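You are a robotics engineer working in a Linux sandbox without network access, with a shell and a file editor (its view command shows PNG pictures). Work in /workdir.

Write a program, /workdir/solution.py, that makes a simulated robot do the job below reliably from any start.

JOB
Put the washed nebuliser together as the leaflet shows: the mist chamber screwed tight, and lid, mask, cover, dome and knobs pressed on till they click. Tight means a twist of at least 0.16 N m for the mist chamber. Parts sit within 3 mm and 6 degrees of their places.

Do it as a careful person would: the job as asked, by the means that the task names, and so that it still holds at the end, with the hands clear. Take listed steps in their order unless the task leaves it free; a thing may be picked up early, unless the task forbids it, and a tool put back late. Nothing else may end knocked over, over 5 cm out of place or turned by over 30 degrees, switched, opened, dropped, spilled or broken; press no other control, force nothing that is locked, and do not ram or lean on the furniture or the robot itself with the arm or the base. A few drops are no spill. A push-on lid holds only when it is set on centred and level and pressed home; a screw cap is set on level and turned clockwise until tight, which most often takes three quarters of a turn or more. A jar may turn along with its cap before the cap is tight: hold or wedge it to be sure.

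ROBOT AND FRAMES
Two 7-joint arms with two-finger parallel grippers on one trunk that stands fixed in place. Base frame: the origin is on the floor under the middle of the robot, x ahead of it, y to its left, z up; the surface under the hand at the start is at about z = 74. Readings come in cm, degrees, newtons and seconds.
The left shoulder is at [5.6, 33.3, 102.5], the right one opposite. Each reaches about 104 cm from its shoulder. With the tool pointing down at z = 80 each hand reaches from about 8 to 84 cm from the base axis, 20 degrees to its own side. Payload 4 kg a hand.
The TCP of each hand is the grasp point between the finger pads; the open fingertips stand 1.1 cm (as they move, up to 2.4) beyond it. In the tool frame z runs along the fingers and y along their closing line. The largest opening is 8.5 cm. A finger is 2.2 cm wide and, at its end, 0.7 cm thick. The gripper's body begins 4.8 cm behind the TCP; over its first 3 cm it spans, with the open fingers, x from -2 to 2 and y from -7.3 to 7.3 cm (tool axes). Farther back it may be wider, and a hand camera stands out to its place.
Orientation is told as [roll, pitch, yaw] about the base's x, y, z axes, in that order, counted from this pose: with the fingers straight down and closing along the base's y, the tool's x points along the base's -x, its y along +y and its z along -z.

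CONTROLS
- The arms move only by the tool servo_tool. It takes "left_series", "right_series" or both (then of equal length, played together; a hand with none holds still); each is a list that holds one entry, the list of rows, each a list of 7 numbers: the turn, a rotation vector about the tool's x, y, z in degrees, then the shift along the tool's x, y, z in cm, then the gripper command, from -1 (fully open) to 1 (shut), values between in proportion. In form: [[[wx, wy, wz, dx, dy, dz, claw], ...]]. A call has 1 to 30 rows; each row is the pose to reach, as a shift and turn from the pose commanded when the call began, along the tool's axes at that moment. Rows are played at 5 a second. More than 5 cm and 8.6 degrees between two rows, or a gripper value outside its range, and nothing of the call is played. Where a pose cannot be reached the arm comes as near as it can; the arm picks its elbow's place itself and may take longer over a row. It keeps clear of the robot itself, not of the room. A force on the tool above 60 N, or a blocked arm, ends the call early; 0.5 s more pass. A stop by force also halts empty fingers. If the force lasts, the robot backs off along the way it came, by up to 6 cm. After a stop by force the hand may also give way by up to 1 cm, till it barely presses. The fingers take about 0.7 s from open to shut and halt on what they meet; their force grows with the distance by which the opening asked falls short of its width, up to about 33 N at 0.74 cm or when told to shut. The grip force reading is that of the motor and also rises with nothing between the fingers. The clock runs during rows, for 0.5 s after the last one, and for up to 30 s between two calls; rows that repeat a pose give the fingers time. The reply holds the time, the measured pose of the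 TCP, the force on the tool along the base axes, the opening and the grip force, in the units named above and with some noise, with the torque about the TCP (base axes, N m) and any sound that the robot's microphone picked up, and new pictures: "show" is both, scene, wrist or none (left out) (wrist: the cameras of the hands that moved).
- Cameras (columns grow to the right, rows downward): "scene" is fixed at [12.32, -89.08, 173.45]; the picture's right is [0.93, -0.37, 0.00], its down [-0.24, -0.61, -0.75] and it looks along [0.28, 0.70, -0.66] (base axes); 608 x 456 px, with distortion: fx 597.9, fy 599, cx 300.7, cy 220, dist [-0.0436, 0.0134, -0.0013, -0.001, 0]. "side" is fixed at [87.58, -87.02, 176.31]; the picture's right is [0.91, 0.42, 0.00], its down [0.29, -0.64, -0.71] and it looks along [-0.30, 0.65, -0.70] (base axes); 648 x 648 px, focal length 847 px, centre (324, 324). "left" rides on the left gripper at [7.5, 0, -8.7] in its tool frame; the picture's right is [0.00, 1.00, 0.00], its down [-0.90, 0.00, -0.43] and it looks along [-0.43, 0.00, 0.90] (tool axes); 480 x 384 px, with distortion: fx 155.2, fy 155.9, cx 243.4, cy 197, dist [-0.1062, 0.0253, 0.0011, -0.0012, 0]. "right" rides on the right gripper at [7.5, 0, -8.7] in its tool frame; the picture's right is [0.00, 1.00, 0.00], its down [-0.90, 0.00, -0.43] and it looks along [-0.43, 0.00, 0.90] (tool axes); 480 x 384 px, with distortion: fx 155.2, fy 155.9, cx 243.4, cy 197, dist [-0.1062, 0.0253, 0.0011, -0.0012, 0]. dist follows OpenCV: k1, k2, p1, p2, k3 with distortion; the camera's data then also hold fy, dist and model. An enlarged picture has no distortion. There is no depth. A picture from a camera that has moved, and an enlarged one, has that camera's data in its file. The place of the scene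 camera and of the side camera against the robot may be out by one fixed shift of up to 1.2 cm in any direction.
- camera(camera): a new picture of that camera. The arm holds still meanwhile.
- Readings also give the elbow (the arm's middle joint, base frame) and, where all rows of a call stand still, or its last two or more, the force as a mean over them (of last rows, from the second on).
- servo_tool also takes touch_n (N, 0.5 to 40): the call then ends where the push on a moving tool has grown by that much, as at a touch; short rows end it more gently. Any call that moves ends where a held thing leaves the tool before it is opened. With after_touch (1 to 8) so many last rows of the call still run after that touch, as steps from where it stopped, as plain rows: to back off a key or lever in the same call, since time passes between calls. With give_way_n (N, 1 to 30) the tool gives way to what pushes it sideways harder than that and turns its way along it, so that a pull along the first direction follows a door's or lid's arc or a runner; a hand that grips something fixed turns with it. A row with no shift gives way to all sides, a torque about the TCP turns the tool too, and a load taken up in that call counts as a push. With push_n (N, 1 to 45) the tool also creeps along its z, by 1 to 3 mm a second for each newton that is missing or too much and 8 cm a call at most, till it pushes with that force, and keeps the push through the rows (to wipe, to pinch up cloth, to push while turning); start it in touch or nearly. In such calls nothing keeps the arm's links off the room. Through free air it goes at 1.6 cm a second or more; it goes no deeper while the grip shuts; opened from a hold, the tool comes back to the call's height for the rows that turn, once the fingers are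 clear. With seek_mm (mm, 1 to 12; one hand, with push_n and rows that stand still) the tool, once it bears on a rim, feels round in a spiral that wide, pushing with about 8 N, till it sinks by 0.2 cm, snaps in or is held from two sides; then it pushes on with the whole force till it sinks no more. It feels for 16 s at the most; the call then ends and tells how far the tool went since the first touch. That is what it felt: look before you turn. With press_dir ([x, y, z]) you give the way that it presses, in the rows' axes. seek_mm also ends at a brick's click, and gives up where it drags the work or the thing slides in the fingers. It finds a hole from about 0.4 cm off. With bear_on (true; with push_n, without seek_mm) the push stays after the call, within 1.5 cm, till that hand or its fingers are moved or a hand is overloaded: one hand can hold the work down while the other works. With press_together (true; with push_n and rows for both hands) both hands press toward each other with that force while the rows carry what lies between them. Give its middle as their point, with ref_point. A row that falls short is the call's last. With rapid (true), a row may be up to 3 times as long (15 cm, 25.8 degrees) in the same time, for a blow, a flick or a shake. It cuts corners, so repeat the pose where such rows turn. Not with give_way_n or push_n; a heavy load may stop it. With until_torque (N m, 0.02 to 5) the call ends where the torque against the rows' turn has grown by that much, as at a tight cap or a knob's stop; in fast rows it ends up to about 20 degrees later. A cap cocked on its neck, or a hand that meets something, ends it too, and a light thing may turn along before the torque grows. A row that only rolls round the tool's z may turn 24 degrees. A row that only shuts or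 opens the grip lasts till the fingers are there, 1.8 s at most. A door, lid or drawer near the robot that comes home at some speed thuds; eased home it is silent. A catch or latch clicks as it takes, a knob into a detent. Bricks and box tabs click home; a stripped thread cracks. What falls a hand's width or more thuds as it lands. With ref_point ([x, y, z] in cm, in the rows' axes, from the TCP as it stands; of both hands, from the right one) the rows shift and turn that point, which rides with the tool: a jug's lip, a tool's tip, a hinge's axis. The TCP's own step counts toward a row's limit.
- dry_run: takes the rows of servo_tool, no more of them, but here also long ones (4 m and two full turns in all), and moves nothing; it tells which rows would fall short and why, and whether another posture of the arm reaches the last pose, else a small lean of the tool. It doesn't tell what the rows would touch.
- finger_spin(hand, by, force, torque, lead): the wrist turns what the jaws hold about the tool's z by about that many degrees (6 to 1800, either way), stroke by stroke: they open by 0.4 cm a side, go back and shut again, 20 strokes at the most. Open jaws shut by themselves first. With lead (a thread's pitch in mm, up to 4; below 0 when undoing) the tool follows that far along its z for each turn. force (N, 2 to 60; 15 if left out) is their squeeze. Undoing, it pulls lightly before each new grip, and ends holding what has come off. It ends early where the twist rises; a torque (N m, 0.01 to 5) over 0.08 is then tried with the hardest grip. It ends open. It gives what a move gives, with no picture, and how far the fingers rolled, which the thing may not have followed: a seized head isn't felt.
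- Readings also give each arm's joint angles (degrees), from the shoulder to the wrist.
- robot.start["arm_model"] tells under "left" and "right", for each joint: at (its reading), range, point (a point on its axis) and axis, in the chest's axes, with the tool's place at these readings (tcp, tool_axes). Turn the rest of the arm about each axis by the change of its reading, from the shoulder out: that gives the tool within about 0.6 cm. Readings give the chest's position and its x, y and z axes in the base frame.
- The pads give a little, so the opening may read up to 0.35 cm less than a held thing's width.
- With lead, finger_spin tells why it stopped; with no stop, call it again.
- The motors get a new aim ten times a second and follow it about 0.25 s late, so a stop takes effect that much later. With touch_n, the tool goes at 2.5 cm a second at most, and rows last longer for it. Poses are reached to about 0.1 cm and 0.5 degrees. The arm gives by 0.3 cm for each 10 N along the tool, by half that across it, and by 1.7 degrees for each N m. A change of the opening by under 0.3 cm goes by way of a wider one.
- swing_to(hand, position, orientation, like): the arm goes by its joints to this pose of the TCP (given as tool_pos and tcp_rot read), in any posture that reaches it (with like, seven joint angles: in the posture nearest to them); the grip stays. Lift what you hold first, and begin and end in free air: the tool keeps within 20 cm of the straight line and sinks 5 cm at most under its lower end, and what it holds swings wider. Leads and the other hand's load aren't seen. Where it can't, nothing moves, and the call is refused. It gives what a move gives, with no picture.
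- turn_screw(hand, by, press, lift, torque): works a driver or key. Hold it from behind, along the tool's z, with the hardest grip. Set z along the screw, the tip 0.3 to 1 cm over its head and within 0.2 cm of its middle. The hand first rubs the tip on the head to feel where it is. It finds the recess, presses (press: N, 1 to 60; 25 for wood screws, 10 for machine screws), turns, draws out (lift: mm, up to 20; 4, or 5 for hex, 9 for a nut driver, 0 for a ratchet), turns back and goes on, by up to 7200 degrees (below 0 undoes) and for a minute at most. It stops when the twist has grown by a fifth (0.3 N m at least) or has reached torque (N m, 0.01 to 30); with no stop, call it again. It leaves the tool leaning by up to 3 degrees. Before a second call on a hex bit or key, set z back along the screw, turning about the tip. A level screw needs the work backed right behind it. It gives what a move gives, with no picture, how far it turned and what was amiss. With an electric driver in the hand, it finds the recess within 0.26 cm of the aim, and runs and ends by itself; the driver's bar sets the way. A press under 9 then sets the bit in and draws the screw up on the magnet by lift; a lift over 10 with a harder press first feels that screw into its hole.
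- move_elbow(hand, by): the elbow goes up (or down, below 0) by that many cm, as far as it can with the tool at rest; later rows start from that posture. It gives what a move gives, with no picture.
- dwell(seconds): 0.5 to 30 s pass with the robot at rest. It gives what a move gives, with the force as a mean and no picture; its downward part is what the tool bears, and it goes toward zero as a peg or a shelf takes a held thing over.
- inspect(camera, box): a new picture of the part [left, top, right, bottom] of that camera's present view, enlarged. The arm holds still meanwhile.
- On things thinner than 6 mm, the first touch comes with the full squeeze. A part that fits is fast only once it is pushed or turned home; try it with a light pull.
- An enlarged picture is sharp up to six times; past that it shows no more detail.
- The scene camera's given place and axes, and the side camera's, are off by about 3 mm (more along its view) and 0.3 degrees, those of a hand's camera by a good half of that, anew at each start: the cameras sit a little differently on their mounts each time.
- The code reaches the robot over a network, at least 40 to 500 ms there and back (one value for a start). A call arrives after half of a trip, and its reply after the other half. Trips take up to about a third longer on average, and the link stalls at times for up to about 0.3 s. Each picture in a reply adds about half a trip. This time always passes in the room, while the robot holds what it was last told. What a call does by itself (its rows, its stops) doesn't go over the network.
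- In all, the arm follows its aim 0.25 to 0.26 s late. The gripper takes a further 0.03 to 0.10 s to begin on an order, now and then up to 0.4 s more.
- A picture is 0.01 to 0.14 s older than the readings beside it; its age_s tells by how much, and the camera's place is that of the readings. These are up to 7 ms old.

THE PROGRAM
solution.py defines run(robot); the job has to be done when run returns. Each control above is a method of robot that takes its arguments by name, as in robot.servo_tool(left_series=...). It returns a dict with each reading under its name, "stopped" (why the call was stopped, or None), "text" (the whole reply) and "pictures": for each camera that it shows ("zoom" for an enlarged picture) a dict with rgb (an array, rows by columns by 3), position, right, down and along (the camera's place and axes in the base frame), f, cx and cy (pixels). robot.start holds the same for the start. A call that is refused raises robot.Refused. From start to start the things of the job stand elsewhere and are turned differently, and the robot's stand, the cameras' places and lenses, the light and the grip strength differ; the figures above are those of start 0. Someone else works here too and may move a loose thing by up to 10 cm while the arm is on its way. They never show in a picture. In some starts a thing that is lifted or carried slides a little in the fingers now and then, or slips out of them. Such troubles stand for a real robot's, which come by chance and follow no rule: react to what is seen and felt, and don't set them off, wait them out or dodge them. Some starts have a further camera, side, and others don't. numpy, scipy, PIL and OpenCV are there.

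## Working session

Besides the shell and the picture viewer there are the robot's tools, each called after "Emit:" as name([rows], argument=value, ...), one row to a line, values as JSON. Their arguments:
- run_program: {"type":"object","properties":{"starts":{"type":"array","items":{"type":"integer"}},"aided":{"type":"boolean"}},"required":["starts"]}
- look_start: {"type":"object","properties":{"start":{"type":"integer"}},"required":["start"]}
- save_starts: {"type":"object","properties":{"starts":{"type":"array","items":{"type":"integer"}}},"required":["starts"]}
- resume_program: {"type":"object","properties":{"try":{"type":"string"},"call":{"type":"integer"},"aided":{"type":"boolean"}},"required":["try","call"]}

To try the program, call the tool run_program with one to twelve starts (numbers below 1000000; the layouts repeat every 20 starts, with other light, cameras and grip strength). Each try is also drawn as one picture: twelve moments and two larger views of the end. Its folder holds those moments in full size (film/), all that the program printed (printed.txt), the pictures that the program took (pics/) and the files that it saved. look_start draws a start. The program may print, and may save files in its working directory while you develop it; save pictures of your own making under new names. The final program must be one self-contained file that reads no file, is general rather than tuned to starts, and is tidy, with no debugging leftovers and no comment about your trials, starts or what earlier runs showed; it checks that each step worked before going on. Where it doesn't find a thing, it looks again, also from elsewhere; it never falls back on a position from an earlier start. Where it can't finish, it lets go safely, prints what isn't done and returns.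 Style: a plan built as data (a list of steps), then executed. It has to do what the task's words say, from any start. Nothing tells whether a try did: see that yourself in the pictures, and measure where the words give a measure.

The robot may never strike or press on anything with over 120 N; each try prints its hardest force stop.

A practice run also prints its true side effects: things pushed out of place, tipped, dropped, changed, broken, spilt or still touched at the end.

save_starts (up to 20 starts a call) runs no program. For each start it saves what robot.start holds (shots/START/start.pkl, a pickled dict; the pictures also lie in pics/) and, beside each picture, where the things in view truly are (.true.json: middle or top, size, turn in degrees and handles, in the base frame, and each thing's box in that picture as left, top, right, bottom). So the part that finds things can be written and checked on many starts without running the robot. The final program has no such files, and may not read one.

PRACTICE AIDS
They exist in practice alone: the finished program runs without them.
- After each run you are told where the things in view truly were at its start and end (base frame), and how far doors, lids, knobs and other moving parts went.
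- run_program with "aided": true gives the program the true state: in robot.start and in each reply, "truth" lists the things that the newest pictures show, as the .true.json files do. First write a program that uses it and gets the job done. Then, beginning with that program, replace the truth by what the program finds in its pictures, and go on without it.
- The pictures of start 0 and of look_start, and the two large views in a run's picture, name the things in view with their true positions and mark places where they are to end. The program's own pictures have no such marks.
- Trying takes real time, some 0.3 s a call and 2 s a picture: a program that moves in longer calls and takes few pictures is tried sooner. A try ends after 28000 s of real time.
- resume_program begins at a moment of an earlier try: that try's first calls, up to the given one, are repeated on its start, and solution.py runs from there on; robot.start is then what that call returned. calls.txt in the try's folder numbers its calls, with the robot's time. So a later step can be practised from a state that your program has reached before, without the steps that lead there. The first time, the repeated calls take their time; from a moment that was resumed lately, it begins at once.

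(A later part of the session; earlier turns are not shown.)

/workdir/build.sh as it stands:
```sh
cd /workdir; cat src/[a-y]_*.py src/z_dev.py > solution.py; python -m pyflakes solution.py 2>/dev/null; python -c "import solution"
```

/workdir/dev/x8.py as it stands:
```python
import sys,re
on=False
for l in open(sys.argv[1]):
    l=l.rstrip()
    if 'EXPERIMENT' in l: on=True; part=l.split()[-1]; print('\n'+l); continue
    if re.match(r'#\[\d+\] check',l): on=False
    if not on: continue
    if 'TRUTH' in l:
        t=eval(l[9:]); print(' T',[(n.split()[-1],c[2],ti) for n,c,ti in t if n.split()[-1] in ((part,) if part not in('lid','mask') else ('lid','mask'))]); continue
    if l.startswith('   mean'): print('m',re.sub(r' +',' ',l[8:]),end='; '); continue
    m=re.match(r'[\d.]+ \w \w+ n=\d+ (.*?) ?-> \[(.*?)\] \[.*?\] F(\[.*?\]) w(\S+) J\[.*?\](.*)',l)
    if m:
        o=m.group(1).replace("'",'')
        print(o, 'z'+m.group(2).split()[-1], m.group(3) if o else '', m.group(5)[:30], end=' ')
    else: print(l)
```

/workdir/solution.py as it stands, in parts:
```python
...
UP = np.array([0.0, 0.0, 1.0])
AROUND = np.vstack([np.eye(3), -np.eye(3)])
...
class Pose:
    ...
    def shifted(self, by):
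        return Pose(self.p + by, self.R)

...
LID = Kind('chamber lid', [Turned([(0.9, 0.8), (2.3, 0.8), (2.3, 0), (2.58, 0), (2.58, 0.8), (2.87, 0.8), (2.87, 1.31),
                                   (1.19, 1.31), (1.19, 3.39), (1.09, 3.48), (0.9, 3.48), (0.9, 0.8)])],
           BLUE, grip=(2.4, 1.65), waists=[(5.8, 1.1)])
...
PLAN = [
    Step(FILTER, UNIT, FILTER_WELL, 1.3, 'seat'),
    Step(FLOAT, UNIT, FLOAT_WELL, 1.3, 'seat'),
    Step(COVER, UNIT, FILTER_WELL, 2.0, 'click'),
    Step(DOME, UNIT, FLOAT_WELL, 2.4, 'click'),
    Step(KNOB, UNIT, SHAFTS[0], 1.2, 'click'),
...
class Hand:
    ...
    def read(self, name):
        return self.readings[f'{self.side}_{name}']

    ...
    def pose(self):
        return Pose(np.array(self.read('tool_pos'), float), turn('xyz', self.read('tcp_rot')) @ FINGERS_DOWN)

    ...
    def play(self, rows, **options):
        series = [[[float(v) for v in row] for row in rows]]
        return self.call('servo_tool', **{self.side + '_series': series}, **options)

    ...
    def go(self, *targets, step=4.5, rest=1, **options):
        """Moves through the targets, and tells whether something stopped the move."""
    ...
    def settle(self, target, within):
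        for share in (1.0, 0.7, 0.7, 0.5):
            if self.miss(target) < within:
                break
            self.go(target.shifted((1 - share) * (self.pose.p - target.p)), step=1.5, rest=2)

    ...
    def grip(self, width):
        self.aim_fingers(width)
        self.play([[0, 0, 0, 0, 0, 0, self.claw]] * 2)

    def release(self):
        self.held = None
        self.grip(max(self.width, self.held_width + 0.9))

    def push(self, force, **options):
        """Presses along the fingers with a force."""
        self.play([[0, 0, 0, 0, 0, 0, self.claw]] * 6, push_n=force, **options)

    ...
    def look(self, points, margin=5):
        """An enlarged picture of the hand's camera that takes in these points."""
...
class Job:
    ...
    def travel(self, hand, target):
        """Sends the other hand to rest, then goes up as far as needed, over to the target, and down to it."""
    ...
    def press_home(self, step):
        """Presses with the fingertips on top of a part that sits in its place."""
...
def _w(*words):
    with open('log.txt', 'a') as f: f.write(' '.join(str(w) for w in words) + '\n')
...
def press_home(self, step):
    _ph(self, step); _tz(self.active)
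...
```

Emit:
run_program(starts=[64,61,50,58], aided=true)

```text
start 64: the program ran to its end; ended at 1032 s after 464 calls; force stops 0; side effects: none; picture: runs/026_start64/film.png
truly, at the start (base frame, cm): nebuliser unit middle [54.0, -2.0, 78.6], turned -90.0 degrees; tank seal middle [48.4, 31.3, 74.7], turned 180.0 degrees; solution cup middle [40.8, -2.8, 75.8], turned 39.0 degrees; splash guard middle [66.3, 27.4, 75.6], turned 46.0 degrees; air duct middle [37.6, -12.5, 76.0], turned 133.0 degrees; air filter middle [50.5, -19.8, 75.0], turned -161.0 degrees; water float middle [48.5, -24.8, 75.2], turned -149.0 degrees; mist chamber middle [67.7, 17.7, 77.7], turned -127.0 degrees; chamber lid middle [67.7, -12.3, 75.7], turned -60.0 degrees; round face mask middle [45.0, 15.5, 76.7], turned 74.0 degrees; filter cover middle [58.0, -32.6, 75.2], turned -28.0 degrees; float dome middle [58.1, -21.2, 75.7], turned -55.0 degrees; control knob middle [35.2, -25.5, 74.9], turned -11.0 degrees; control knob middle [34.2, -2.4, 74.9], turned -119.0 degrees; battery pack middle [70.0, -52.0, 80.8], turned -90.0 degrees
truly, at the end (base frame, cm): nebuliser unit middle [54.0, -2.0, 78.6], turned -90.0 degrees; tank seal middle [54.8, 4.3, 83.1], turned -150.0 degrees; solution cup middle [54.8, 4.3, 83.4], turned -126.0 degrees; splash guard middle [54.8, 4.2, 88.7], turned 60.0 degrees; air duct middle [59.0, -2.8, 83.0], turned -90.0 degrees; air filter middle [57.6, -10.3, 82.0], turned 154.0 degrees; water float middle [53.6, -3.1, 82.2], turned -135.0 degrees; mist chamber middle [54.8, 4.2, 85.6], turned 88.0 degrees; chamber lid middle [54.8, 4.2, 90.3], turned -59.0 degrees; round face mask middle [54.8, 4.2, 92.5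], turned 90.0 degrees; filter cover middle [57.6, -10.3, 82.3], turned -28.0 degrees; float dome middle [53.6, -3.2, 82.7], turned -72.0 degrees; control knob middle [49.4, -5.6, 81.9], turned 5.0 degrees; control knob middle [50.0, -10.8, 81.9], turned -104.0 degrees; thumb nut middle [41.5, 50.0, 74.8], turned 90.0 degrees; thumb nut middle [41.5, 44.0, 74.8], turned 90.0 degrees
[112] The nebuliser is put together.

start 61: the program ran to its end; ended at 469 s after 266 calls; force stops 0; side effects: nb float on the floor; picture: runs/026_start61/film.png
truly, at the start (base frame, cm): nebuliser unit middle [43.9, -2.8, 78.6], turned -90.0 degrees; tank seal middle [57.6, 10.4, 74.7], turned 89.0 degrees; solution cup middle [40.3, 35.6, 75.8], turned -35.0 degrees; splash guard middle [38.7, 15.6, 75.6], turned -119.0 degrees; air duct middle [30.5, -38.2, 76.0], turned 179.0 degrees; air filter middle [40.5, -30.5, 75.0], turned -140.0 degrees; water float middle [28.8, -24.6, 75.2], turned -69.0 degrees; mist chamber middle [25.4, 28.1, 77.7], turned -144.0 degrees; chamber lid middle [47.4, 25.0, 75.7], turned 18.0 degrees; round face mask middle [27.3, 1.3, 76.7], turned 67.0 degrees; filter cover middle [47.9, -32.7, 75.2], turned 33.0 degrees; float dome middle [40.3, -20.9, 75.7], turned -177.0 degrees; control knob middle [56.1, -0.3, 74.9], turned 76.0 degrees; control knob middle [58.0, -7.8, 74.9], turned -46.0 degrees; nebuliser leaflet middle [73.5, 1.7, 87.3], turned -94.0 degrees; battery pack middle [60.0, -52.0, 80.8], turned -90.0 degrees
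truly, at the end (base frame, cm): nebuliser unit middle [43.9, -2.8, 78.6], turned -90.0 degrees; tank seal middle [57.6, 10.4, 74.7], turned 89.0 degrees; solution cup middle [40.3, 35.6, 75.8], turned -35.0 degrees; splash guard middle [38.7, 15.6, 75.6], turned -119.0 degrees; air duct middle [30.5, -38.2, 76.0], turned 179.0 degrees; air filter middle [47.5, -11.2, 82.0], turned -110.0 degrees; water float middle [-20.0, -76.3, 0.9], turned -111.0 degrees; mist chamber middle [25.4, 28.1, 77.7], turned -144.0 degrees; chamber lid middle [47.4, 25.0, 75.7], turned 18.0 degrees; round face mask middle [27.3, 1.3, 76.7], turned 67.0 degrees; filter cover middle [47.9, -32.7, 75.2], turned 33.0 degrees; float dome middle [40.3, -20.9, 75.7], turned -177.0 degrees; control knob middle [56.1, -0.3, 74.9], turned 76.0 degrees; control knob middle [58.0, -7.8, 74.9], turned -46.0 degrees; winder cheek middle [47.0, 55.0, 76.8], turned -90.0 degrees; thumb nut middle [31.5, 50.0, 74.8], turned 90.0 degrees
[10] water float: it left the fingers
[37] water float: it is nowhere to be seen
[64] water float: it is nowhere to be seen
[91] water float: it is nowhere to be seen
[91] Not done: water float, filter cover, float dome, control knob, control knob, air duct, tank seal, solution cup, mist chamber, splash guard, chamber lid, face mask

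start 50: the program ran to its end; ended at 1081 s after 455 calls; force stops 0; side effects: none; picture: runs/026_start50/film.png
truly, at the start (base frame, cm): nebuliser unit middle [54.0, -2.0, 78.6], turned -90.0 degrees; tank seal middle [68.1, 1.9, 74.7], turned 60.0 degrees; solution cup middle [35.6, 19.0, 75.8], turned -162.0 degrees; splash guard middle [61.7, 27.2, 75.6], turned -135.0 degrees; air duct middle [49.2, -20.9, 76.0], turned 12.0 degrees; air filter middle [42.0, 5.1, 75.0], turned 170.0 degrees; water float middle [71.9, -30.2, 75.2], turned 160.0 degrees; mist chamber middle [54.2, 18.3, 77.7], turned -75.0 degrees; chamber lid middle [35.4, 6.4, 75.7], turned 81.0 degrees; round face mask middle [71.6, 29.4, 76.7], turned -138.0 degrees; filter cover middle [43.5, -30.5, 75.2], turned -95.0 degrees; float dome middle [40.7, -41.6, 75.7], turned 130.0 degrees; control knob middle [34.9, -10.2, 74.9], turned 18.0 degrees; control knob middle [58.4, -31.6, 74.9], turned 69.0 degrees; thumb nut middle [41.5, 44.0, 74.8], turned 90.0 degrees; clamp bar middle [57.0, 43.5, 74.6], turned -90.0 degrees
truly, at the end (base frame, cm): nebuliser unit middle [54.0, -2.0, 78.6], turned -91.0 degrees; tank seal middle [55.0, 4.3, 83.1], turned 45.0 degrees; solution cup middle [55.0, 4.3, 83.4], turned -163.0 degrees; splash guard middle [54.9, 4.3, 88.7], turned -165.0 degrees; air duct middle [59.0, -2.9, 83.0], turned 89.0 degrees; air filter middle [57.6, -10.4, 82.0], turned -57.0 degrees; water float middle [53.7, -3.2, 82.2], turned 129.0 degrees; mist chamber middle [54.9, 4.2, 85.6], turned 94.0 degrees; chamber lid middle [54.9, 4.2, 90.3], turned 100.0 degrees; round face mask middle [54.9, 4.2, 92.5], turned -108.0 degrees;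 filter cover middle [57.5, -10.4, 82.3], turned -66.0 degrees; float dome middle [53.6, -3.2, 82.7], turned 173.0 degrees; control knob middle [49.4, -5.5, 81.9], turned 3.0 degrees; control knob middle [49.9, -10.7, 81.9], turned 100.0 degrees; thumb nut middle [41.5, 50.0, 74.8], turned 90.0 degrees; thumb nut middle [41.5, 44.0, 74.8], turned 90.0 degrees
[112] The nebuliser is put together.

start 58: the program ran to its end; ended at 1601 s after 702 calls; force stops 0; side effects: none; picture: runs/026_start58/film.png
truly, at the start (base frame, cm): nebuliser unit middle [44.2, 7.1, 78.6], turned -97.0 degrees; tank seal middle [30.5, -1.1, 74.7], turned 24.0 degrees; solution cup middle [58.4, 31.7, 75.8], turned 54.0 degrees; splash guard middle [35.3, 38.8, 75.6], turned 18.0 degrees; air duct middle [41.0, -35.5, 76.0], turned -3.0 degrees; air filter middle [31.6, -9.6, 75.0], turned -94.0 degrees; water float middle [69.3, -29.7, 75.2], turned -33.0 degrees; mist chamber middle [58.1, 20.1, 77.7], turned -23.0 degrees; chamber lid middle [29.6, 17.2, 75.7], turned -123.0 degrees; round face mask middle [30.6, 29.6, 76.7], turned 11.0 degrees; filter cover middle [56.4, -25.3, 75.2], turned -95.0 degrees; float dome middle [32.7, -19.8, 75.7], turned 68.0 degrees; control knob middle [54.8, -8.7, 74.9], turned 69.0 degrees; control knob middle [56.6, 1.0, 74.9], turned -22.0 degrees; clamp bar middle [47.0, 48.5, 74.6], turned -90.0 degrees; thumb nut middle [31.5, 49.0, 74.8], turned 90.0 degrees
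truly, at the end (base frame, cm): nebuliser unit middle [44.1, 7.2, 78.6], turned -97.0 degrees; tank seal middle [45.6, 13.3, 83.1], turned -69.0 degrees; solution cup middle [45.6, 13.3, 83.4], turned 69.0 degrees; splash guard middle [45.6, 13.4, 88.7], turned -33.0 degrees; air duct middle [48.9, 5.8, 83.0], turned 83.0 degrees; air filter middle [46.6, -1.5, 82.0], turned -95.0 degrees; water float middle [43.5, 6.1, 82.2], turned -48.0 degrees; mist chamber middle [45.6, 13.3, 85.6], turned 147.0 degrees; chamber lid middle [42.5, -14.8, 75.7], turned 33.0 degrees; round face mask middle [42.5, -14.8, 77.9], turned 158.0 degrees; filter cover middle [46.6, -1.6, 82.3], turned -104.0 degrees; float dome middle [43.5, 6.1, 82.8], turned 85.0 degrees; control knob middle [39.1, 4.2, 82.0], turned 115.0 degrees; control knob middle [39.0, -1.0, 81.9], turned -53.0 degrees; black plug middle [44.6, -51.0, 74.7], turned -90.0 degrees; thumb nut middle [31.5, 49.0, 74.8], turned 90.0 degrees
truly, parts that move: monitor switch turns from -10 (shut) to 10 (open) degrees: -10 at the start, -10 to -10 on the way, -10 at the end
[20] filter cover: it did not click
[103] face mask: it did not click
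[106] face mask: it did not click
[118] face mask: it is not where it was seen
[126] face mask: it has slid in the fingers
[132] face mask: it is not where it was seen
[138] face mask: it is not where it was seen
[144] face mask: it is not where it was seen
[150] face mask: it is not where it was seen
[156] face mask: it is not where it was seen
[164] face mask: it has slid in the fingers
[170] face mask: it is not where it was seen
[176] face mask: it is not where it was seen
[176] Not done: face mask, a catch that let go
```

```bash
cd /workdir; grep -B14 -A3 "left the fingers" runs/026_start61/log.txt | cut -c1-210; echo; grep -E "^!! (EXAM|TRUTH|UNL|DEAF)|#    home" runs/026_start64/log.txt runs/026_start50/log.txt -h | cut -c1-230
```

```text
133.4 r servo n=5  -> [51.49, -26.31, 96.88] [-0.1, -0.4, -90.0] F[0.7, -0.3, -1.0] w4.03 J[4, 25, -7, 90, 4, 66, 78]
#[6] examine air filter 0.76 0.82 [ 47.44 -11.24  82.  ] [ 47.51 -11.15  82.15] 4
#[7] examine air filter 0.76 0.82 [ 47.44 -11.24  82.  ] [ 47.51 -11.15  82.15] 4
#[8] examine air filter 0.76 0.82 [ 47.44 -11.24  82.  ] [ 47.51 -11.15  82.15] 4
!! EXAM air filter (array([0.07, 0.09, 0.15]), 0, 0.76)
153.8 r servo n=8  -> [28.82, -24.31, 88.11] [0.1, -9.9, -90.1] F[-0.7, 0.6, 0.1] w3.82 J[22, 11, -10, 132, 15, 43, 46]
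157.4 r servo n=5 {'touch_n': 6} -> [28.82, -24.5, 81.25] [0.0, -9.9, -90.2] F[0.5, 0.5, -0.1] w3.82 J[28, 23, -4, 138, 22, 27, 38]
#[9] pick water float right 0.96 [0.02 0.04 0.  ] 1.9 2.0
158.9 r servo n=2  -> [28.63, -24.24, 80.04] [0.0, -9.9, -89.7] F[0.7, 0.5, 0.3] w3.82 J[30, 25, -2, 138, 24, 24, 36]
161.3 r servo n=6 {'touch_n': 4} -> [28.76, -24.33, 76.89] [-0.1, -10.4, -90.2] F[0.5, -0.2, -0.3] w3.82 J[34, 31, 2, 140, 28, 16, 31]
162.5 r servo n=3  -> [28.77, -24.35, 76.69] [-0.1, -9.9, -89.7] F[-0.6, 0.5, 0.3] w3.82 J[33, 32, 2, 140, 28, 15, 32]
164.0 r servo n=2  -> [28.77, -24.35, 76.7] [-0.1, -9.9, -89.7] F[0.5, -0.3, 0.4] w1.8 J[33, 32, 2, 140, 28, 15, 32]
#[10] grip 0.94 [-0.04 -0.    0.01]
167.3 r servo n=8  -> [27.14, -9.76, 87.95] [0.2, -9.9, -60.3] F[-0.4, -0.4, -0.4] w0.01 J[39, 20, -21, 121, 22, 47, 44] heard: thud, thud, thud, thud stopped in row 8 (right hand): the held thing left the tool
!! water float: it left the fingers
169.2 r servo n=6  -> [27.14, -9.79, 93.94] [0.2, -9.8, -60.3] F[0.1, 0.8, -0.7] w0.01 J[37, 13, -23, 116, 16, 58, 51]
171.1 r servo n=2  -> [27.14, -9.79, 93.93] [0.2, -9.9, -60.3] F[0.0, 0.6, -0.8] w8.52 J[37, 13, -23, 116, 16, 58, 51]
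173.2 r servo n=7  -> [43.8, -10.28, 101.06] [-0.1, -0.2, -90.1] F[-0.7, -0.4, -0.1] w8.52 J[21, 21, -14, 88, 5, 72, 54]

!! EXAM air filter (array([0.06, 0.02, 0.09]), 0, 0.75)
!! EXAM water float (array([0.04, 0.1 , 0.05]), 0, 0.7)
!! EXAM filter cover (array([ 0.06, -0.03,  0.01]), 0, 0.9)
!! UNLATCH float dome
!! TRUTH [('filter cover', 82.3), ('float dome', 82.8)]
!! EXAM float dome (array([0.01, 0.  , 0.13]), 0, 0.99)
!! UNLATCH control knob
!! TRUTH [('filter cover', 82.3), ('float dome', 82.8), ('control knob', 82.0)]
!! EXAM control knob (array([-0.04, -0.03,  0.18]), 0, 0.91)
!! EXAM control knob (array([-0.01, -0.02,  0.01]), 0, 0.95)
!! EXAM air duct (array([ 0.02,  0.  , -0.07]), 0, 0.89)
!! EXAM tank seal (array([ 0.01, -0.03,  0.06]), 0, 0.92)
!! EXAM solution cup (array([0.05, 0.08, 0.05]), 0, 0.87)
!! EXAM mist chamber None
!! EXAM splash guard None
!! UNLATCH chamber lid
!! TRUTH [('chamber lid', 90.4), ('filter cover', 82.3), ('float dome', 82.8), ('control knob', 82.0), ('control knob', 81.9)]
!! EXAM chamber lid (array([-0.05,  0.03,  0.12]), 0, 0.89)
!! EXAM face mask None
#    home filter cover [-0.05 -0.06 -0.01] 
!! TRUTH [('chamber lid', 90.4), ('round face mask', 92.7), ('filter cover', 82.3), ('float dome', 82.8), ('control knob', 82.0), ('control knob', 81.9)]
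#    home float dome [-0.01 -0.02  0.03] snap
!! TRUTH [('chamber lid', 90.4), ('round face mask', 92.7), ('filter cover', 82.3), ('float dome', 82.7), ('control knob', 82.0), ('control knob', 81.9)]
#    home control knob [ 0.2  -0.01  0.04] snap
!! TRUTH [('chamber lid', 90.4), ('round face mask', 92.7), ('filter cover', 82.3), ('float dome', 82.7), ('control knob', 81.9), ('control knob', 81.9)]
#    home control knob [-0.04  0.04  0.04] 
!! TRUTH [('chamber lid', 90.4), ('round face mask', 92.7), ('filter cover', 82.3), ('float dome', 82.7), ('control knob', 81.9), ('control knob', 81.9)]
#    home face mask [ 0.14 -0.03  0.04] 
!! TRUTH [('chamber lid', 90.3), ('round face mask', 92.5), ('filter cover', 82.3), ('float dome', 82.7), ('control knob', 81.9), ('control knob', 81.9)]
!! EXAM air filter (array([-0.02, -0.17,  0.17]), 0, 0.82)
!! EXAM water float (array([ 0.08, -0.04,  0.04]), 0, 0.87)
!! EXAM filter cover (array([ 0.02, -0.06,  0.04]), 0, 0.88)
!! UNLATCH float dome
!! TRUTH [('filter cover', 82.3), ('float dome', 82.8)]
!! EXAM float dome (array([0.06, 0.01, 0.17]), 0, 0.97)
!! UNLATCH control knob
!! TRUTH [('filter cover', 82.3), ('float dome', 82.8), ('control knob', 82.0)]
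!! EXAM control knob (array([0.03, 0.01, 0.13]), 0, 0.96)
!! EXAM control knob (array([ 0.04, -0.04,  0.03]), 0, 0.95)
!! EXAM air duct (array([-0.3 ,  0.14,  0.03]), 17, 0.74)
!! EXAM tank seal (array([0.04, 0.09, 0.07]), 0, 0.9)
!! EXAM solution cup (array([ 0.02, -0.01,  0.03]), 0, 0.85)
!! EXAM mist chamber None
!! EXAM splash guard None
!! UNLATCH chamber lid
!! TRUTH [('chamber lid', 90.4), ('filter cover', 82.3), ('float dome', 82.8), ('control knob', 82.0), ('control knob', 81.9)]
!! EXAM chamber lid (array([ 0.05, -0.02,  0.11]), 0, 0.83)
!! EXAM face mask None
#    home filter cover [-0.23 -0.03 -0.  ] 
!! TRUTH [('chamber lid', 90.4), ('round face mask', 92.7), ('filter cover', 82.3), ('float dome', 82.8), ('control knob', 82.0), ('control knob', 81.9)]
#    home float dome [-0.01 -0.05  0.06] snap
!! TRUTH [('chamber lid', 90.4), ('round face mask', 92.7), ('filter cover', 82.3), ('float dome', 82.7), ('control knob', 82.0), ('control knob', 81.9)]
#    home control knob [ 0.2  -0.01  0.02] snap
!! TRUTH [('chamber lid', 90.4), ('round face mask', 92.7), ('filter cover', 82.3), ('float dome', 82.7), ('control knob', 81.9), ('control knob', 81.9)]
#    home control knob [ 0.06 -0.07  0.06] 
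!! TRUTH [('chamber lid', 90.4), ('round face mask', 92.7), ('filter cover', 82.3), ('float dome', 82.7), ('control knob', 81.9), ('control knob', 81.9)]
#    home face mask [0.08 0.07 0.03] 
!! TRUTH [('chamber lid', 90.3), ('round face mask', 92.5), ('filter cover', 82.3), ('float dome', 82.7), ('control knob', 81.9), ('control knob', 81.9)]
```

```bash
cd /workdir; awk '/hold face mask/{n++} n>=1&&n<=2' runs/026_start58/log.txt | sed 's/ J\[[^]]*\]//' | cut -c1-190 | head -100
```

```text
#[102] hold face mask (0.74, array([ 0.  ,  0.02, -0.  ]), 0.4) (0.75, array([-0.06,  0.02,  0.03]), 0.4) 
#[103] base 0.92 [-0.23  0.11  0.  ]
924.1 l servo n=3  -> [45.49, 13.4, 98.95] [0.2, 0.3, 150.1] F[-0.1, 0.6, 0.0] w5.76
925.2 l servo n=3  -> [45.48, 13.26, 98.24] [0.2, 0.2, 150.1] F[-0.4, 0.4, -0.4] w5.76
926.4 l servo n=3  -> [45.5, 13.36, 98.29] [0.2, 0.3, 150.1] F[0.2, -0.3, 0.1] w5.76
930.2 l servo n=17 {'touch_n': 3} -> [45.48, 13.34, 95.74] [0.2, 0.3, 150.1] F[0.6, 0.0, 0.6] w5.76 heard: snap stopped in row 16 (left hand): TOUCH
#    touch 3 [0.   0.   0.18]
!! DEAF
931.9 l servo n=6 {'push_n': 12} -> [45.48, 13.3, 95.56] [0.0, 0.6, 150.2] F[1.2, 0.0, 9.6] w5.76
#    press 12 [ 0.   -0.04  0.  ] 
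933.7 l servo n=6 {'push_n': 20} -> [45.54, 13.26, 94.85] [0.1, 0.8, 150.0] F[0.4, 0.6, 14.2] w5.76
#    press 20 [ 0.06 -0.08 -0.71] 
935.4 l servo n=6 {'push_n': 26} -> [45.56, 13.25, 93.15] [0.1, 0.8, 150.0] F[0.9, 0.0, 14.3] w5.81
#    press 26 [ 0.08 -0.09 -2.41] 
937.2 l servo n=6 {'push_n': 2} -> [45.51, 13.3, 93.2] [0.1, 0.5, 150.1] F[3.1, 0.1, 2.0] w5.64
938.3 l servo n=2  -> [45.4, 13.3, 93.11] [0.1, 0.5, 150.1] F[0.6, -0.1, 0.0] w6.77
939.5 l servo n=3  -> [45.53, 13.38, 96.09] [0.3, 0.0, 150.1] F[-0.1, 0.1, -0.2] w6.77
941.1 l servo n=2  -> [45.53, 13.37, 96.1] [0.3, 0.0, 150.1] F[0.1, -0.2, -0.5] w5.7
942.9 l servo n=6 {'push_n': 12} -> [45.54, 13.36, 96.09] [0.2, 0.1, 150.1] F[-2.3, 2.3, 11.8] w5.7
#    press 12 [0.06 0.02 0.53] 
944.6 l servo n=6 {'push_n': 20} -> [45.58, 13.32, 95.8] [0.0, 0.5, 150.0] F[-2.9, 2.7, 20.5] w5.66
#    press 20 [ 0.1  -0.02  0.24] 
946.4 l servo n=6 {'push_n': 26} -> [45.67, 13.3, 94.9] [0.0, 0.6, 150.2] F[-0.4, 1.8, 20.3] w5.63
#    press 26 [ 0.19 -0.04 -0.66] 
948.1 l servo n=6 {'push_n': 2} -> [45.63, 13.3, 94.89] [0.1, 0.3, 150.1] F[1.3, 0.4, 3.4] w5.63
949.3 l servo n=2  -> [45.48, 13.33, 94.81] [0.3, -0.1, 150.1] F[0.6, -0.1, 0.7] w6.67
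950.4 l servo n=3  -> [45.46, 13.34, 96.07] [0.1, 0.4, 150.1] F[-0.5, 0.6, -0.9] w6.67
952.1 l servo n=2  -> [45.47, 13.33, 96.09] [0.1, 0.4, 150.1] F[-0.3, 0.6, 0.2] w5.69
953.9 l servo n=6 {'push_n': 12} -> [45.48, 13.31, 96.07] [0.0, 0.5, 150.1] F[-2.0, 2.4, 11.2] w5.69
#    press 12 [ 0.   -0.03  0.51] 
955.6 l servo n=6 {'push_n': 20} -> [45.49, 13.26, 95.9] [-0.1, 0.9, 150.1] F[-2.1, 2.3, 16.7] w5.69
#    press 20 [ 0.01 -0.08  0.34] 
957.4 l servo n=6 {'push_n': 26} -> [45.61, 13.24, 94.96] [-0.1, 1.0, 150.1] F[-0.8, 0.7, 18.7] w5.63
#    press 26 [ 0.13 -0.1  -0.6 ] 
959.1 l servo n=6 {'push_n': 2} -> [45.58, 13.26, 94.97] [0.0, 0.8, 150.1] F[1.5, 0.0, 3.8] w5.63
960.3 l servo n=2  -> [45.43, 13.32, 94.75] [0.2, 0.3, 150.1] F[-0.1, 0.8, 0.2] w6.68
961.5 l servo n=3  -> [45.47, 13.28, 96.1] [0.1, 0.5, 150.1] F[-0.3, -0.4, 0.2] w6.68
963.1 l servo n=2  -> [45.47, 13.28, 96.12] [0.2, 0.4, 150.1] F[0.2, 0.1, 0.4] w5.68
!! face mask: it did not click
964.8 l servo n=5  -> [45.52, 13.33, 101.06] [0.2, 0.5, 150.0] F[-0.4, 0.2, 0.2] w5.68
967.4 l servo n=10  -> [44.12, 14.97, 100.89] [-0.1, -0.3, 90.1] F[-0.1, 0.2, -0.1] w5.68
#[104] unit 0.81 [-0.03  0.1   0.  ]
972.6 l servo n=16  -> [45.35, 13.41, 100.53] [0.2, -0.1, -165.1] F[0.4, -1.0, 0.7] w5.68
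#[105] hold face mask (0.75, array([-0.02, -0.02,  0.63]), 0.3) (0.75, array([-0.04, -0.02,  0.5 ]), 0.9) 
#[106] base 0.49 [-0.16 -0.12  0.  ]
974.9 l servo n=2  -> [45.38, 13.29, 99.58] [0.2, -0.1, -165.2] F[0.1, 0.1, 0.4] w5.68
976.0 l servo n=3  -> [45.2, 13.34, 98.9] [0.2, -0.1, -165.2] F[-0.6, 0.4, 0.1] w5.68
977.2 l servo n=3  -> [45.3, 13.3, 98.89] [0.2, -0.1, -164.7] F[-0.2, -0.8, 0.4] w5.68
980.5 l servo n=17 {'touch_n': 3} -> [45.29, 13.28, 96.8] [0.2, 0.0, -165.2] F[1.0, 0.3, 0.6] w5.68 stopped in row 14 (left hand): TOUCH
#    touch 3 [ 0.01 -0.03  0.62]
981.6 l servo n=3  -> [45.17, 13.3, 96.92] [0.2, -0.1, -165.2] F[0.0, 0.2, -0.9] w5.68
983.4 l servo n=9 {'touch_n': 7} -> [45.34, 13.31, 96.78] [0.2, 0.0, -165.2] F[0.7, -0.3, -0.1] w5.68 stopped in row 6 (left hand): TOUCH
#    touch 7 [0.06 0.   0.6 ]
1000.5 l servo n=6 {'push_n': 9, 'seek_mm': 2} -> [45.26, 13.25, 96.6] [-0.1, -0.1, -163.3] F[2.5, -0.7, 8.5] w5.68 the left tool went since the first touch: [-0.06, -0.03, -0.18]
#    seek [-0.02 -0.06  0.42]
1017.3 l servo n=6 {'push_n': 9, 'seek_mm': 4} -> [45.37, 13.34, 96.42] [-0.8, -1.4, -159.4] F[-1.3, -2.3, 8.3] w5.68 the left tool went since the first touch: [0.13, 0.1, -0.17]
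#    seek [0.09 0.03 0.24]
1019.0 l servo n=6 {'push_n': 12} -> [45.4, 13.33, 96.4] [-0.8, -1.2, -159.4] F[0.3, -1.7, 10.4] w5.68
#    press 12 [0.12 0.02 0.22] 
1020.8 l servo n=6 {'push_n': 20} -> [45.61, 13.17, 95.81] [-0.3, -0.8, -159.4] F[2.7, -4.2, 14.6] w5.68
#    press 20 [ 0.33 -0.14 -0.37] 
1022.6 l servo n=6 {'push_n': 26} -> [45.61, 13.17, 94.15] [-0.5, -0.7, -159.5] F[3.2, -6.3, 15.2] w5.68
#    press 26 [ 0.33 -0.14 -2.03] 
1024.3 l servo n=6 {'push_n': 2} -> [45.37, 13.42, 94.31] [-0.7, -1.2, -159.4] F[1.6, -3.5, 2.4] w5.63
1025.5 l servo n=2  -> [45.3, 13.62, 94.13] [-0.7, -1.3, -159.4] F[-1.0, -0.5, -0.1] w6.73
1026.6 l servo n=3  -> [45.39, 13.29, 96.76] [-0.7, -1.3, -159.4] F[1.3, -1.1, 1.4] w6.78
1028.2 l servo n=2  -> [45.35, 13.33, 96.74] [-1.4, -1.3, -159.3] F[0.2, 1.9, 1.5] w0.89
!! face mask: it did not click
1029.5 l servo n=4  -> [45.35, 13.22, 100.91] [-1.2, -1.5, -159.3] F[-0.3, 0.6, -0.4] w0.89
1031.1 l servo n=2  -> [45.36, 13.2, 100.93] [-1.2, -1.5, -159.3] F[-0.5, 0.3, 0.4] w8.49
1034.9 l servo n=16  -> [44.2, 15.08, 101.04] [-0.2, -0.1, 90.0] F[-1.0, -0.5, -1.0] w8.49
#[107] unit 0.67 [ 0.17 -0.07  0.  ]
1038.0 l servo n=6  -> [37.79, 29.05, 101.13] [-0.1, 0.2, 90.1] F[-0.7, -0.6, -0.1] w8.49
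#[108] search face mask [] [array([44.16, 14.89, 94.32]), array([44.75, 13.55, 94.32]), array([48.58,  8.62, 87.32])]
1039.7 l servo n=5  -> [47.99, 30.19, 109.07] [0.0, 0.2, 90.1] F[-0.1, -0.1, 0.2] w8.49
1041.5 l servo n=5  -> [36.63, 26.09, 109.32] [0.2, 0.0, 89.7] F[-0.1, -0.3, -0.5] w8.49
1043.2 l servo n=5  -> [40.66, 14.82, 109.38] [0.2, -0.4, 90.3] F[-0.7, 0.3, 0.1] w8.49
#[109] examine face mask 0.78 0.87 [44.16 14.89 94.32] [45.59 12.67 92.71] 19
#[110] examine face mask 0.78 0.87 [44.16 14.89 94.32] [45.59 12.67 92.71] 19
#[111] examine face mask 0.78 0.87 [44.16 14.89 94.32] [45.59 12.67 92.71] 19
1075.0 l servo n=10  -> [37.86, 50.16, 103.78] [0.0, 0.2, 89.9] F[-0.8, -0.8, 0.5] w8.49
1079.1 r servo n=16  -> [45.72, 12.27, 100.88] [0.1, 10.0, -84.0] F[-0.4, 0.2, 0.3] w7.84
#[112] pick face mask right 0.78 [ 0.13 -0.02  0.  ] 1.9 2.0
1080.6 r servo n=3  -> [45.81, 12.23, 99.18] [0.1, 10.0, -84.0] F[-0.4, -0.5, 0.0] w7.84
1082.7 r servo n=5 {'touch_n': 4} -> [45.6, 12.4, 95.93] [0.1, 10.0, -84.0] F[-0.8, -0.8, 0.4] w7.84
1083.8 r servo n=3  -> [45.73, 12.38, 96.04] [-0.4, 10.1, -84.1] F[0.6, 0.3, 0.5] w7.84
1085.2 r servo n=2  -> [45.8, 12.36, 96.09] [-0.4, 10.1, -84.1] F[-1.1, -0.3, 0.6] w5.8
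#[113] grip 0.68 [-0.05  0.04 -0.01]
1089.0 r servo n=13  -> [45.6, -14.85, 102.06] [0.1, -9.2, -160.1] F[-0.2, -0.1, 0.2] w5.8
1097.6 r servo n=11 {'touch_n': 6} -> [46.11, -14.69, 82.29] [0.1, -9.3, -160.0] F[-0.5, -0.6, 0.7] w5.8
1099.2 r servo n=6 {'touch_n': 4} -> [45.89, -14.47, 81.16] [-0.1, -8.6, -160.0] F[-0.8, 0.8, 0.1] w5.78 stopped in row 5 (right hand): TOUCH
1100.1 r servo n=3 {'touch_n': 4} -> [45.88, -14.54, 81.08] [0.1, -8.8, -160.1] F[-0.4, 0.8, -0.3] w5.78 stopped in row 2 (right hand): TOUCH
#    down [ 45.09 -14.9   77.81] 1 75.11 2.0
1101.3 r servo n=2  -> [45.88, -14.53, 81.08] [0.1, -8.8, -160.1] F[-0.5, -0.4, -0.3] w7.91
1103.2 r servo n=7  -> [45.93, -14.27, 89.05] [0.1, -8.8, -160.1] F[0.5, 0.2, 0.3] w7.91
1106.0 r servo n=11  -> [45.11, -22.5, 100.97] [-0.2, 0.1, -89.8] F[-0.5, 0.1, -0.4] w7.91
#[114] search face mask [] [array([ 45.09, -14.51,  76.57]), array([ 70.38, -12.2 ,  76.57])]
1107.8 r servo n=5  -> [41.08, -14.33, 91.48] [-0.2, 0.0, -89.9] F[0.5, 0.5, -0.1] w7.91
1109.5 r servo n=5  -> [37.55, -25.61, 91.68] [0.4, 0.1, -90.4] F[-0.1, 0.8, 0.2] w7.91
1111.2 r servo n=5  -> [48.74, -29.67, 91.62] [-0.2, 0.0, -89.9] F[-0.8, 0.5, 0.4] w7.83
```

```bash
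cd /workdir; cat > dev/t10.py <<'E'

PLAN[:] = [PLAN[i] for i in (9, 11, 12)]
_click = Job.click
def _tz(hand):
    hand.look(hand.pose.p + 8 * AROUND)
    t = _T.get('truth') or []
    _w('!! TRUTH', [(a['name'], a.get('centre'), a['tilt']) for a in t if any(k in a['name'] for k in ('lid', 'mask')) and a['centre'][2] > 80])
def click(self, hand):
    held = hand.held
    _click(self, hand); _T['at'] = hand.pose
    if held.kind is LID:
        hand.grip(0); hand.go(hand.pose.shifted(0.75 * UP), step=0.1); hand.go(hand.pose.shifted(-0.45 * UP), step=0.1, touch_n=1); hand.release(); _tz(hand)
Job.click = click
def press_over(self):
    global HOME_FORCE
    for HOME_FORCE in (22, 22, 38):
        _w('!! EXPERIMENT face mask'); _w('!! FORCE', HOME_FORCE); _tz(self.active)
        self.press_home(PLAN[-1]); hand = self.active; _tz(hand)
        hand.grip(7); self.travel(hand, _T['at'].shifted(4 * UP)); hand.go(_T['at'].shifted(0.1 * UP), step=1.0); hand.settle(_T['at'].shifted(.1 * UP), .06)
        hand.heard = ''; hand.grip(0); _tz(hand); z = hand.pose.p[2]
        for k in range(14):
            hand.play([[0, 0, 0, 0, 0, -0.06, 1]] * 3); _w('   mean', hand.read('mean force'))
            if 'pop' in hand.heard or hand.pose.p[2] > z + .3: break
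        _tz(hand)
        hand.push(5); _tz(hand); hand.push(9); hand.push(2); _tz(hand); hand.grip(7); hand.go(hand.pose.shifted(5 * UP))
Job.press_over = press_over
E
sh build.sh; cat dev/t10.py >> solution.py; python -c "import solution"
```

```text
(no output)
```

Emit:
run_program(starts=[64,58], aided=true)

```text
start 64: the program ran to its end; ended at 891 s after 388 calls; force stops 0; side effects: none; picture: runs/027_start64/film.png
truly, at the start (base frame, cm): nebuliser unit middle [54.0, -2.0, 78.6], turned -90.0 degrees; tank seal middle [48.4, 31.3, 74.7], turned 180.0 degrees; solution cup middle [40.8, -2.8, 75.8], turned 39.0 degrees; splash guard middle [66.3, 27.4, 75.6], turned 46.0 degrees; air duct middle [37.6, -12.5, 76.0], turned 133.0 degrees; air filter middle [50.5, -19.8, 75.0], turned -161.0 degrees; water float middle [48.5, -24.8, 75.2], turned -149.0 degrees; mist chamber middle [67.7, 17.7, 77.7], turned -127.0 degrees; chamber lid middle [67.7, -12.3, 75.7], turned -60.0 degrees; round face mask middle [45.0, 15.5, 76.7], turned 74.0 degrees; filter cover middle [58.0, -32.6, 75.2], turned -28.0 degrees; float dome middle [58.1, -21.2, 75.7], turned -55.0 degrees; control knob middle [35.2, -25.5, 74.9], turned -11.0 degrees; control knob middle [34.2, -2.4, 74.9], turned -119.0 degrees; battery pack middle [70.0, -52.0, 80.8], turned -90.0 degrees
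truly, at the end (base frame, cm): nebuliser unit middle [57.4, 3.3, 78.6], turned -86.0 degrees; tank seal middle [48.4, 31.3, 74.7], turned 180.0 degrees; solution cup middle [40.8, -2.8, 75.8], turned 39.0 degrees; splash guard middle [66.3, 27.4, 75.6], turned 46.0 degrees; air duct middle [37.6, -12.5, 76.0], turned 133.0 degrees; air filter middle [50.5, -19.8, 75.0], turned -161.0 degrees; water float middle [48.5, -24.8, 75.2], turned -149.0 degrees; mist chamber middle [57.8, 9.6, 85.6], turned 132.0 degrees; chamber lid middle [67.7, -12.3, 75.7], turned -60.0 degrees; round face mask middle [45.0, 15.5, 76.7], turned 74.0 degrees; filter cover middle [58.0, -32.6, 75.2], turned -28.0 degrees; float dome middle [58.1, -21.2, 75.7], turned -55.0 degrees; control knob middle [35.2, -25.5, 74.9], turned -11.0 degrees; control knob middle [34.2, -2.4, 74.9], turned -119.0 degrees; thumb nut middle [41.5, 50.0, 74.8], turned 90.0 degrees; thumb nut middle [41.5, 44.0, 74.8], turned 90.0 degrees
[6] chamber lid: no hand can get at it
[7] chamber lid: no hand can get at it
[53] chamber lid: it is nowhere to be seen
[99] chamber lid: it is nowhere to be seen
[145] chamber lid: it is nowhere to be seen
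[145] Not done: chamber lid, face mask

start 58: the program ran to its end; ended at 346 s after 202 calls; force stops 0; side effects: none; picture: runs/027_start58/film.png
truly, at the start (base frame, cm): nebuliser unit middle [44.2, 7.1, 78.6], turned -97.0 degrees; tank seal middle [30.5, -1.1, 74.7], turned 24.0 degrees; solution cup middle [58.4, 31.7, 75.8], turned 54.0 degrees; splash guard middle [35.3, 38.8, 75.6], turned 18.0 degrees; air duct middle [41.0, -35.5, 76.0], turned -3.0 degrees; air filter middle [31.6, -9.6, 75.0], turned -94.0 degrees; water float middle [69.3, -29.7, 75.2], turned -33.0 degrees; mist chamber middle [58.1, 20.1, 77.7], turned -23.0 degrees; chamber lid middle [29.6, 17.2, 75.7], turned -123.0 degrees; round face mask middle [30.6, 29.6, 76.7], turned 11.0 degrees; filter cover middle [56.4, -25.3, 75.2], turned -95.0 degrees; float dome middle [32.7, -19.8, 75.7], turned 68.0 degrees; control knob middle [54.8, -8.7, 74.9], turned 69.0 degrees; control knob middle [56.6, 1.0, 74.9], turned -22.0 degrees; clamp bar middle [47.0, 48.5, 74.6], turned -90.0 degrees; thumb nut middle [31.5, 49.0, 74.8], turned 90.0 degrees
truly, at the end (base frame, cm): nebuliser unit middle [44.2, 7.1, 78.6], turned -98.0 degrees; tank seal middle [30.5, -1.1, 74.7], turned 24.0 degrees; solution cup middle [58.4, 31.7, 75.8], turned 54.0 degrees; splash guard middle [35.3, 38.8, 75.6], turned 18.0 degrees; air duct middle [41.0, -35.5, 76.0], turned -3.0 degrees; air filter middle [31.6, -9.6, 75.0], turned -94.0 degrees; water float middle [69.3, -29.7, 75.2], turned -33.0 degrees; mist chamber middle [45.8, 13.2, 85.6], turned 144.0 degrees; chamber lid middle [45.8, 13.2, 90.4], turned -127.0 degrees; round face mask middle [45.8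, 13.2, 92.7], turned -8.0 degrees; filter cover middle [56.4, -25.3, 75.2], turned -95.0 degrees; float dome middle [32.7, -19.8, 75.7], turned 68.0 degrees; control knob middle [54.8, -8.7, 74.9], turned 69.0 degrees; control knob middle [56.6, 1.0, 74.9], turned -22.0 degrees; thumb nut middle [31.5, 49.0, 74.8], turned 90.0 degrees; thumb nut middle [31.5, 55.0, 74.8], turned 90.0 degrees
truly, parts that move: monitor switch turns from -10 (shut) to 10 (open) degrees: -10 at the start, -10 to -10 on the way, -10 at the end
[17] Not done: a catch that let go
```

```bash
cd /workdir; python dev/x8.py runs/027_start64/log.txt | cut -c1-600; python dev/x8.py runs/027_start58/log.txt | cut -c1-600
```

```text
!! EXPERIMENT face mask
!! FORCE 22
 T [('lid', 90.4, 0), ('mask', 92.7, 0)]
 z104.06    z100.35   {touch_n: 3} z97.53 [-0.8, -0.6, 1.4]  stopped in row 12 (right hand {push_n: 22} z97.36 [-1.8, -3.0, 20.6]  #    home face mask [-0.08  0.01 -0.  ]
{push_n: 2} z97.41 [0.3, 0.1, 2.3]   z98.36   stopped in row 3 (right hand)  T [('lid', 90.3, 0), ('mask', 92.5, 0)]
 z98.17    z100.04    z95.66    z95.82    z95.86    z95.71    z95.72    z95.73    T [('lid', 90.3, 1), ('mask', 92.6, 1)]
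 z95.85   m [-0.06, 0.03, 0.79];  z95.85   m [-0.25, -0.25, 0.66];  z95.85   m [-0.58, -0.07, 0.52];  z95.96   m [-0.1, 0.26, -0.39];  z96.06   m [-1.36, 0.06, 0.38];  T [('lid', 90.7, 1), ('mask', 92.9, 1)]
{push_n: 5} z95.81 [-2.1, -1.3, 3.9]   T [('lid', 90.4, 1), ('mask', 92.6, 1)]
{push_n: 9} z95.79 [-3.0, -2.7, 8.6]  {push_n: 2} z95.82 [-1.5, -0.7, 1.2]   T [('lid', 90.4, 1), ('mask', 92.7, 1)]
 z95.67    z100.68   
!! EXPERIMENT face mask
!! FORCE 22
 T [('lid', 90.4, 0), ('mask', 92.7, 0)]
 z100.48   {touch_n: 3} z97.55 [-0.3, 0.0, 1.7]  stopped in row 13 (right hand {push_n: 22} z96.83 [-5.4, 3.7, 14.0]  #    home face mask [-0.55  0.54 -0.53]
{push_n: 2} z97.02 [0.4, 0.1, -0.3]   z101.32    T [('lid', 90.4, 0), ('mask', 92.7, 0)]
 z101.32    z99.65    z95.79    z95.81    z95.75    z95.76    z95.8    T [('lid', 90.4, 0), ('mask', 92.7, 0)]
 z95.86   m [-0.32, -0.12, -0.06];  z95.86   m [0.04, 0.01, 0.19];  z95.86   m [-0.03, -0.04, 0.22];  z95.96   m [0.11, 0.1, -0.15];  z96.05   m [-0.36, 0.0, -0.28];  z96.15   m [-0.11, -0.26, -0.32];  T [('lid', 90.8, 0), ('mask', 93.0, 0)]
{push_n: 5} z95.76 [-1.2, -1.3, 4.1]   T [('lid', 90.4, 0), ('mask', 92.6, 0)]
{push_n: 9} z95.75 [-2.1, -2.6, 9.2]  {push_n: 2} z95.77 [-0.1, -0.1, 2.4]   T [('lid', 90.4, 0), ('mask', 92.6, 0)]
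 z95.66    z100.55   
!! EXPERIMENT face mask
!! FORCE 38
 T [('lid', 90.4, 0), ('mask', 92.7, 0)]
 z100.51   {touch_n: 3} z97.53 [-0.6, -0.2, 0.2]  stopped in row 13 (right hand {push_n: 38} z97.33 [-4.2, -5.3, 36.2]  #    home face mask [ 0.1   0.19 -0.03]
{push_n: 2} z97.54 [-0.3, 0.7, 2.7]  stopped in row 5 (right hand)  z101.3    T [('lid', 90.4, 0), ('mask', 92.7, 0)]
 z101.3    z99.66    z95.7    z95.84    z95.71    z95.75    z95.77    T [('lid', 90.4, 0), ('mask', 92.7, 0)]
 z95.77   m [0.09, 0.51, 0.07];  z95.88   m [-0.61, -0.18, -0.55];  z95.97   m [0.12, -0.11, 0.04];  z95.95   m [0.0, 0.38, -0.56];  z96.06   m [-0.19, -0.24, -0.05];  z96.05   m [0.17, -0.1, -0.2];  z96.19   m [-0.2, 0.04, -0.17];  T [('lid', 90.8, 0), ('mask', 93.1, 0)]
{push_n: 5} z95.77 [-0.7, -1.5, 5.3]   T [('lid', 90.4, 0), ('mask', 92.6, 0)]
{push_n: 9} z95.75 [-1.1, -0.6, 10.1]  {push_n: 2} z95.77 [-0.3, -0.5, 3.6]   T [('lid', 90.4, 0), ('mask', 92.6, 0)]
 z95.61    z100.64    z104.13    z100.78   #[16] unit 0.8 [0.02 0.06 0.  ]
```

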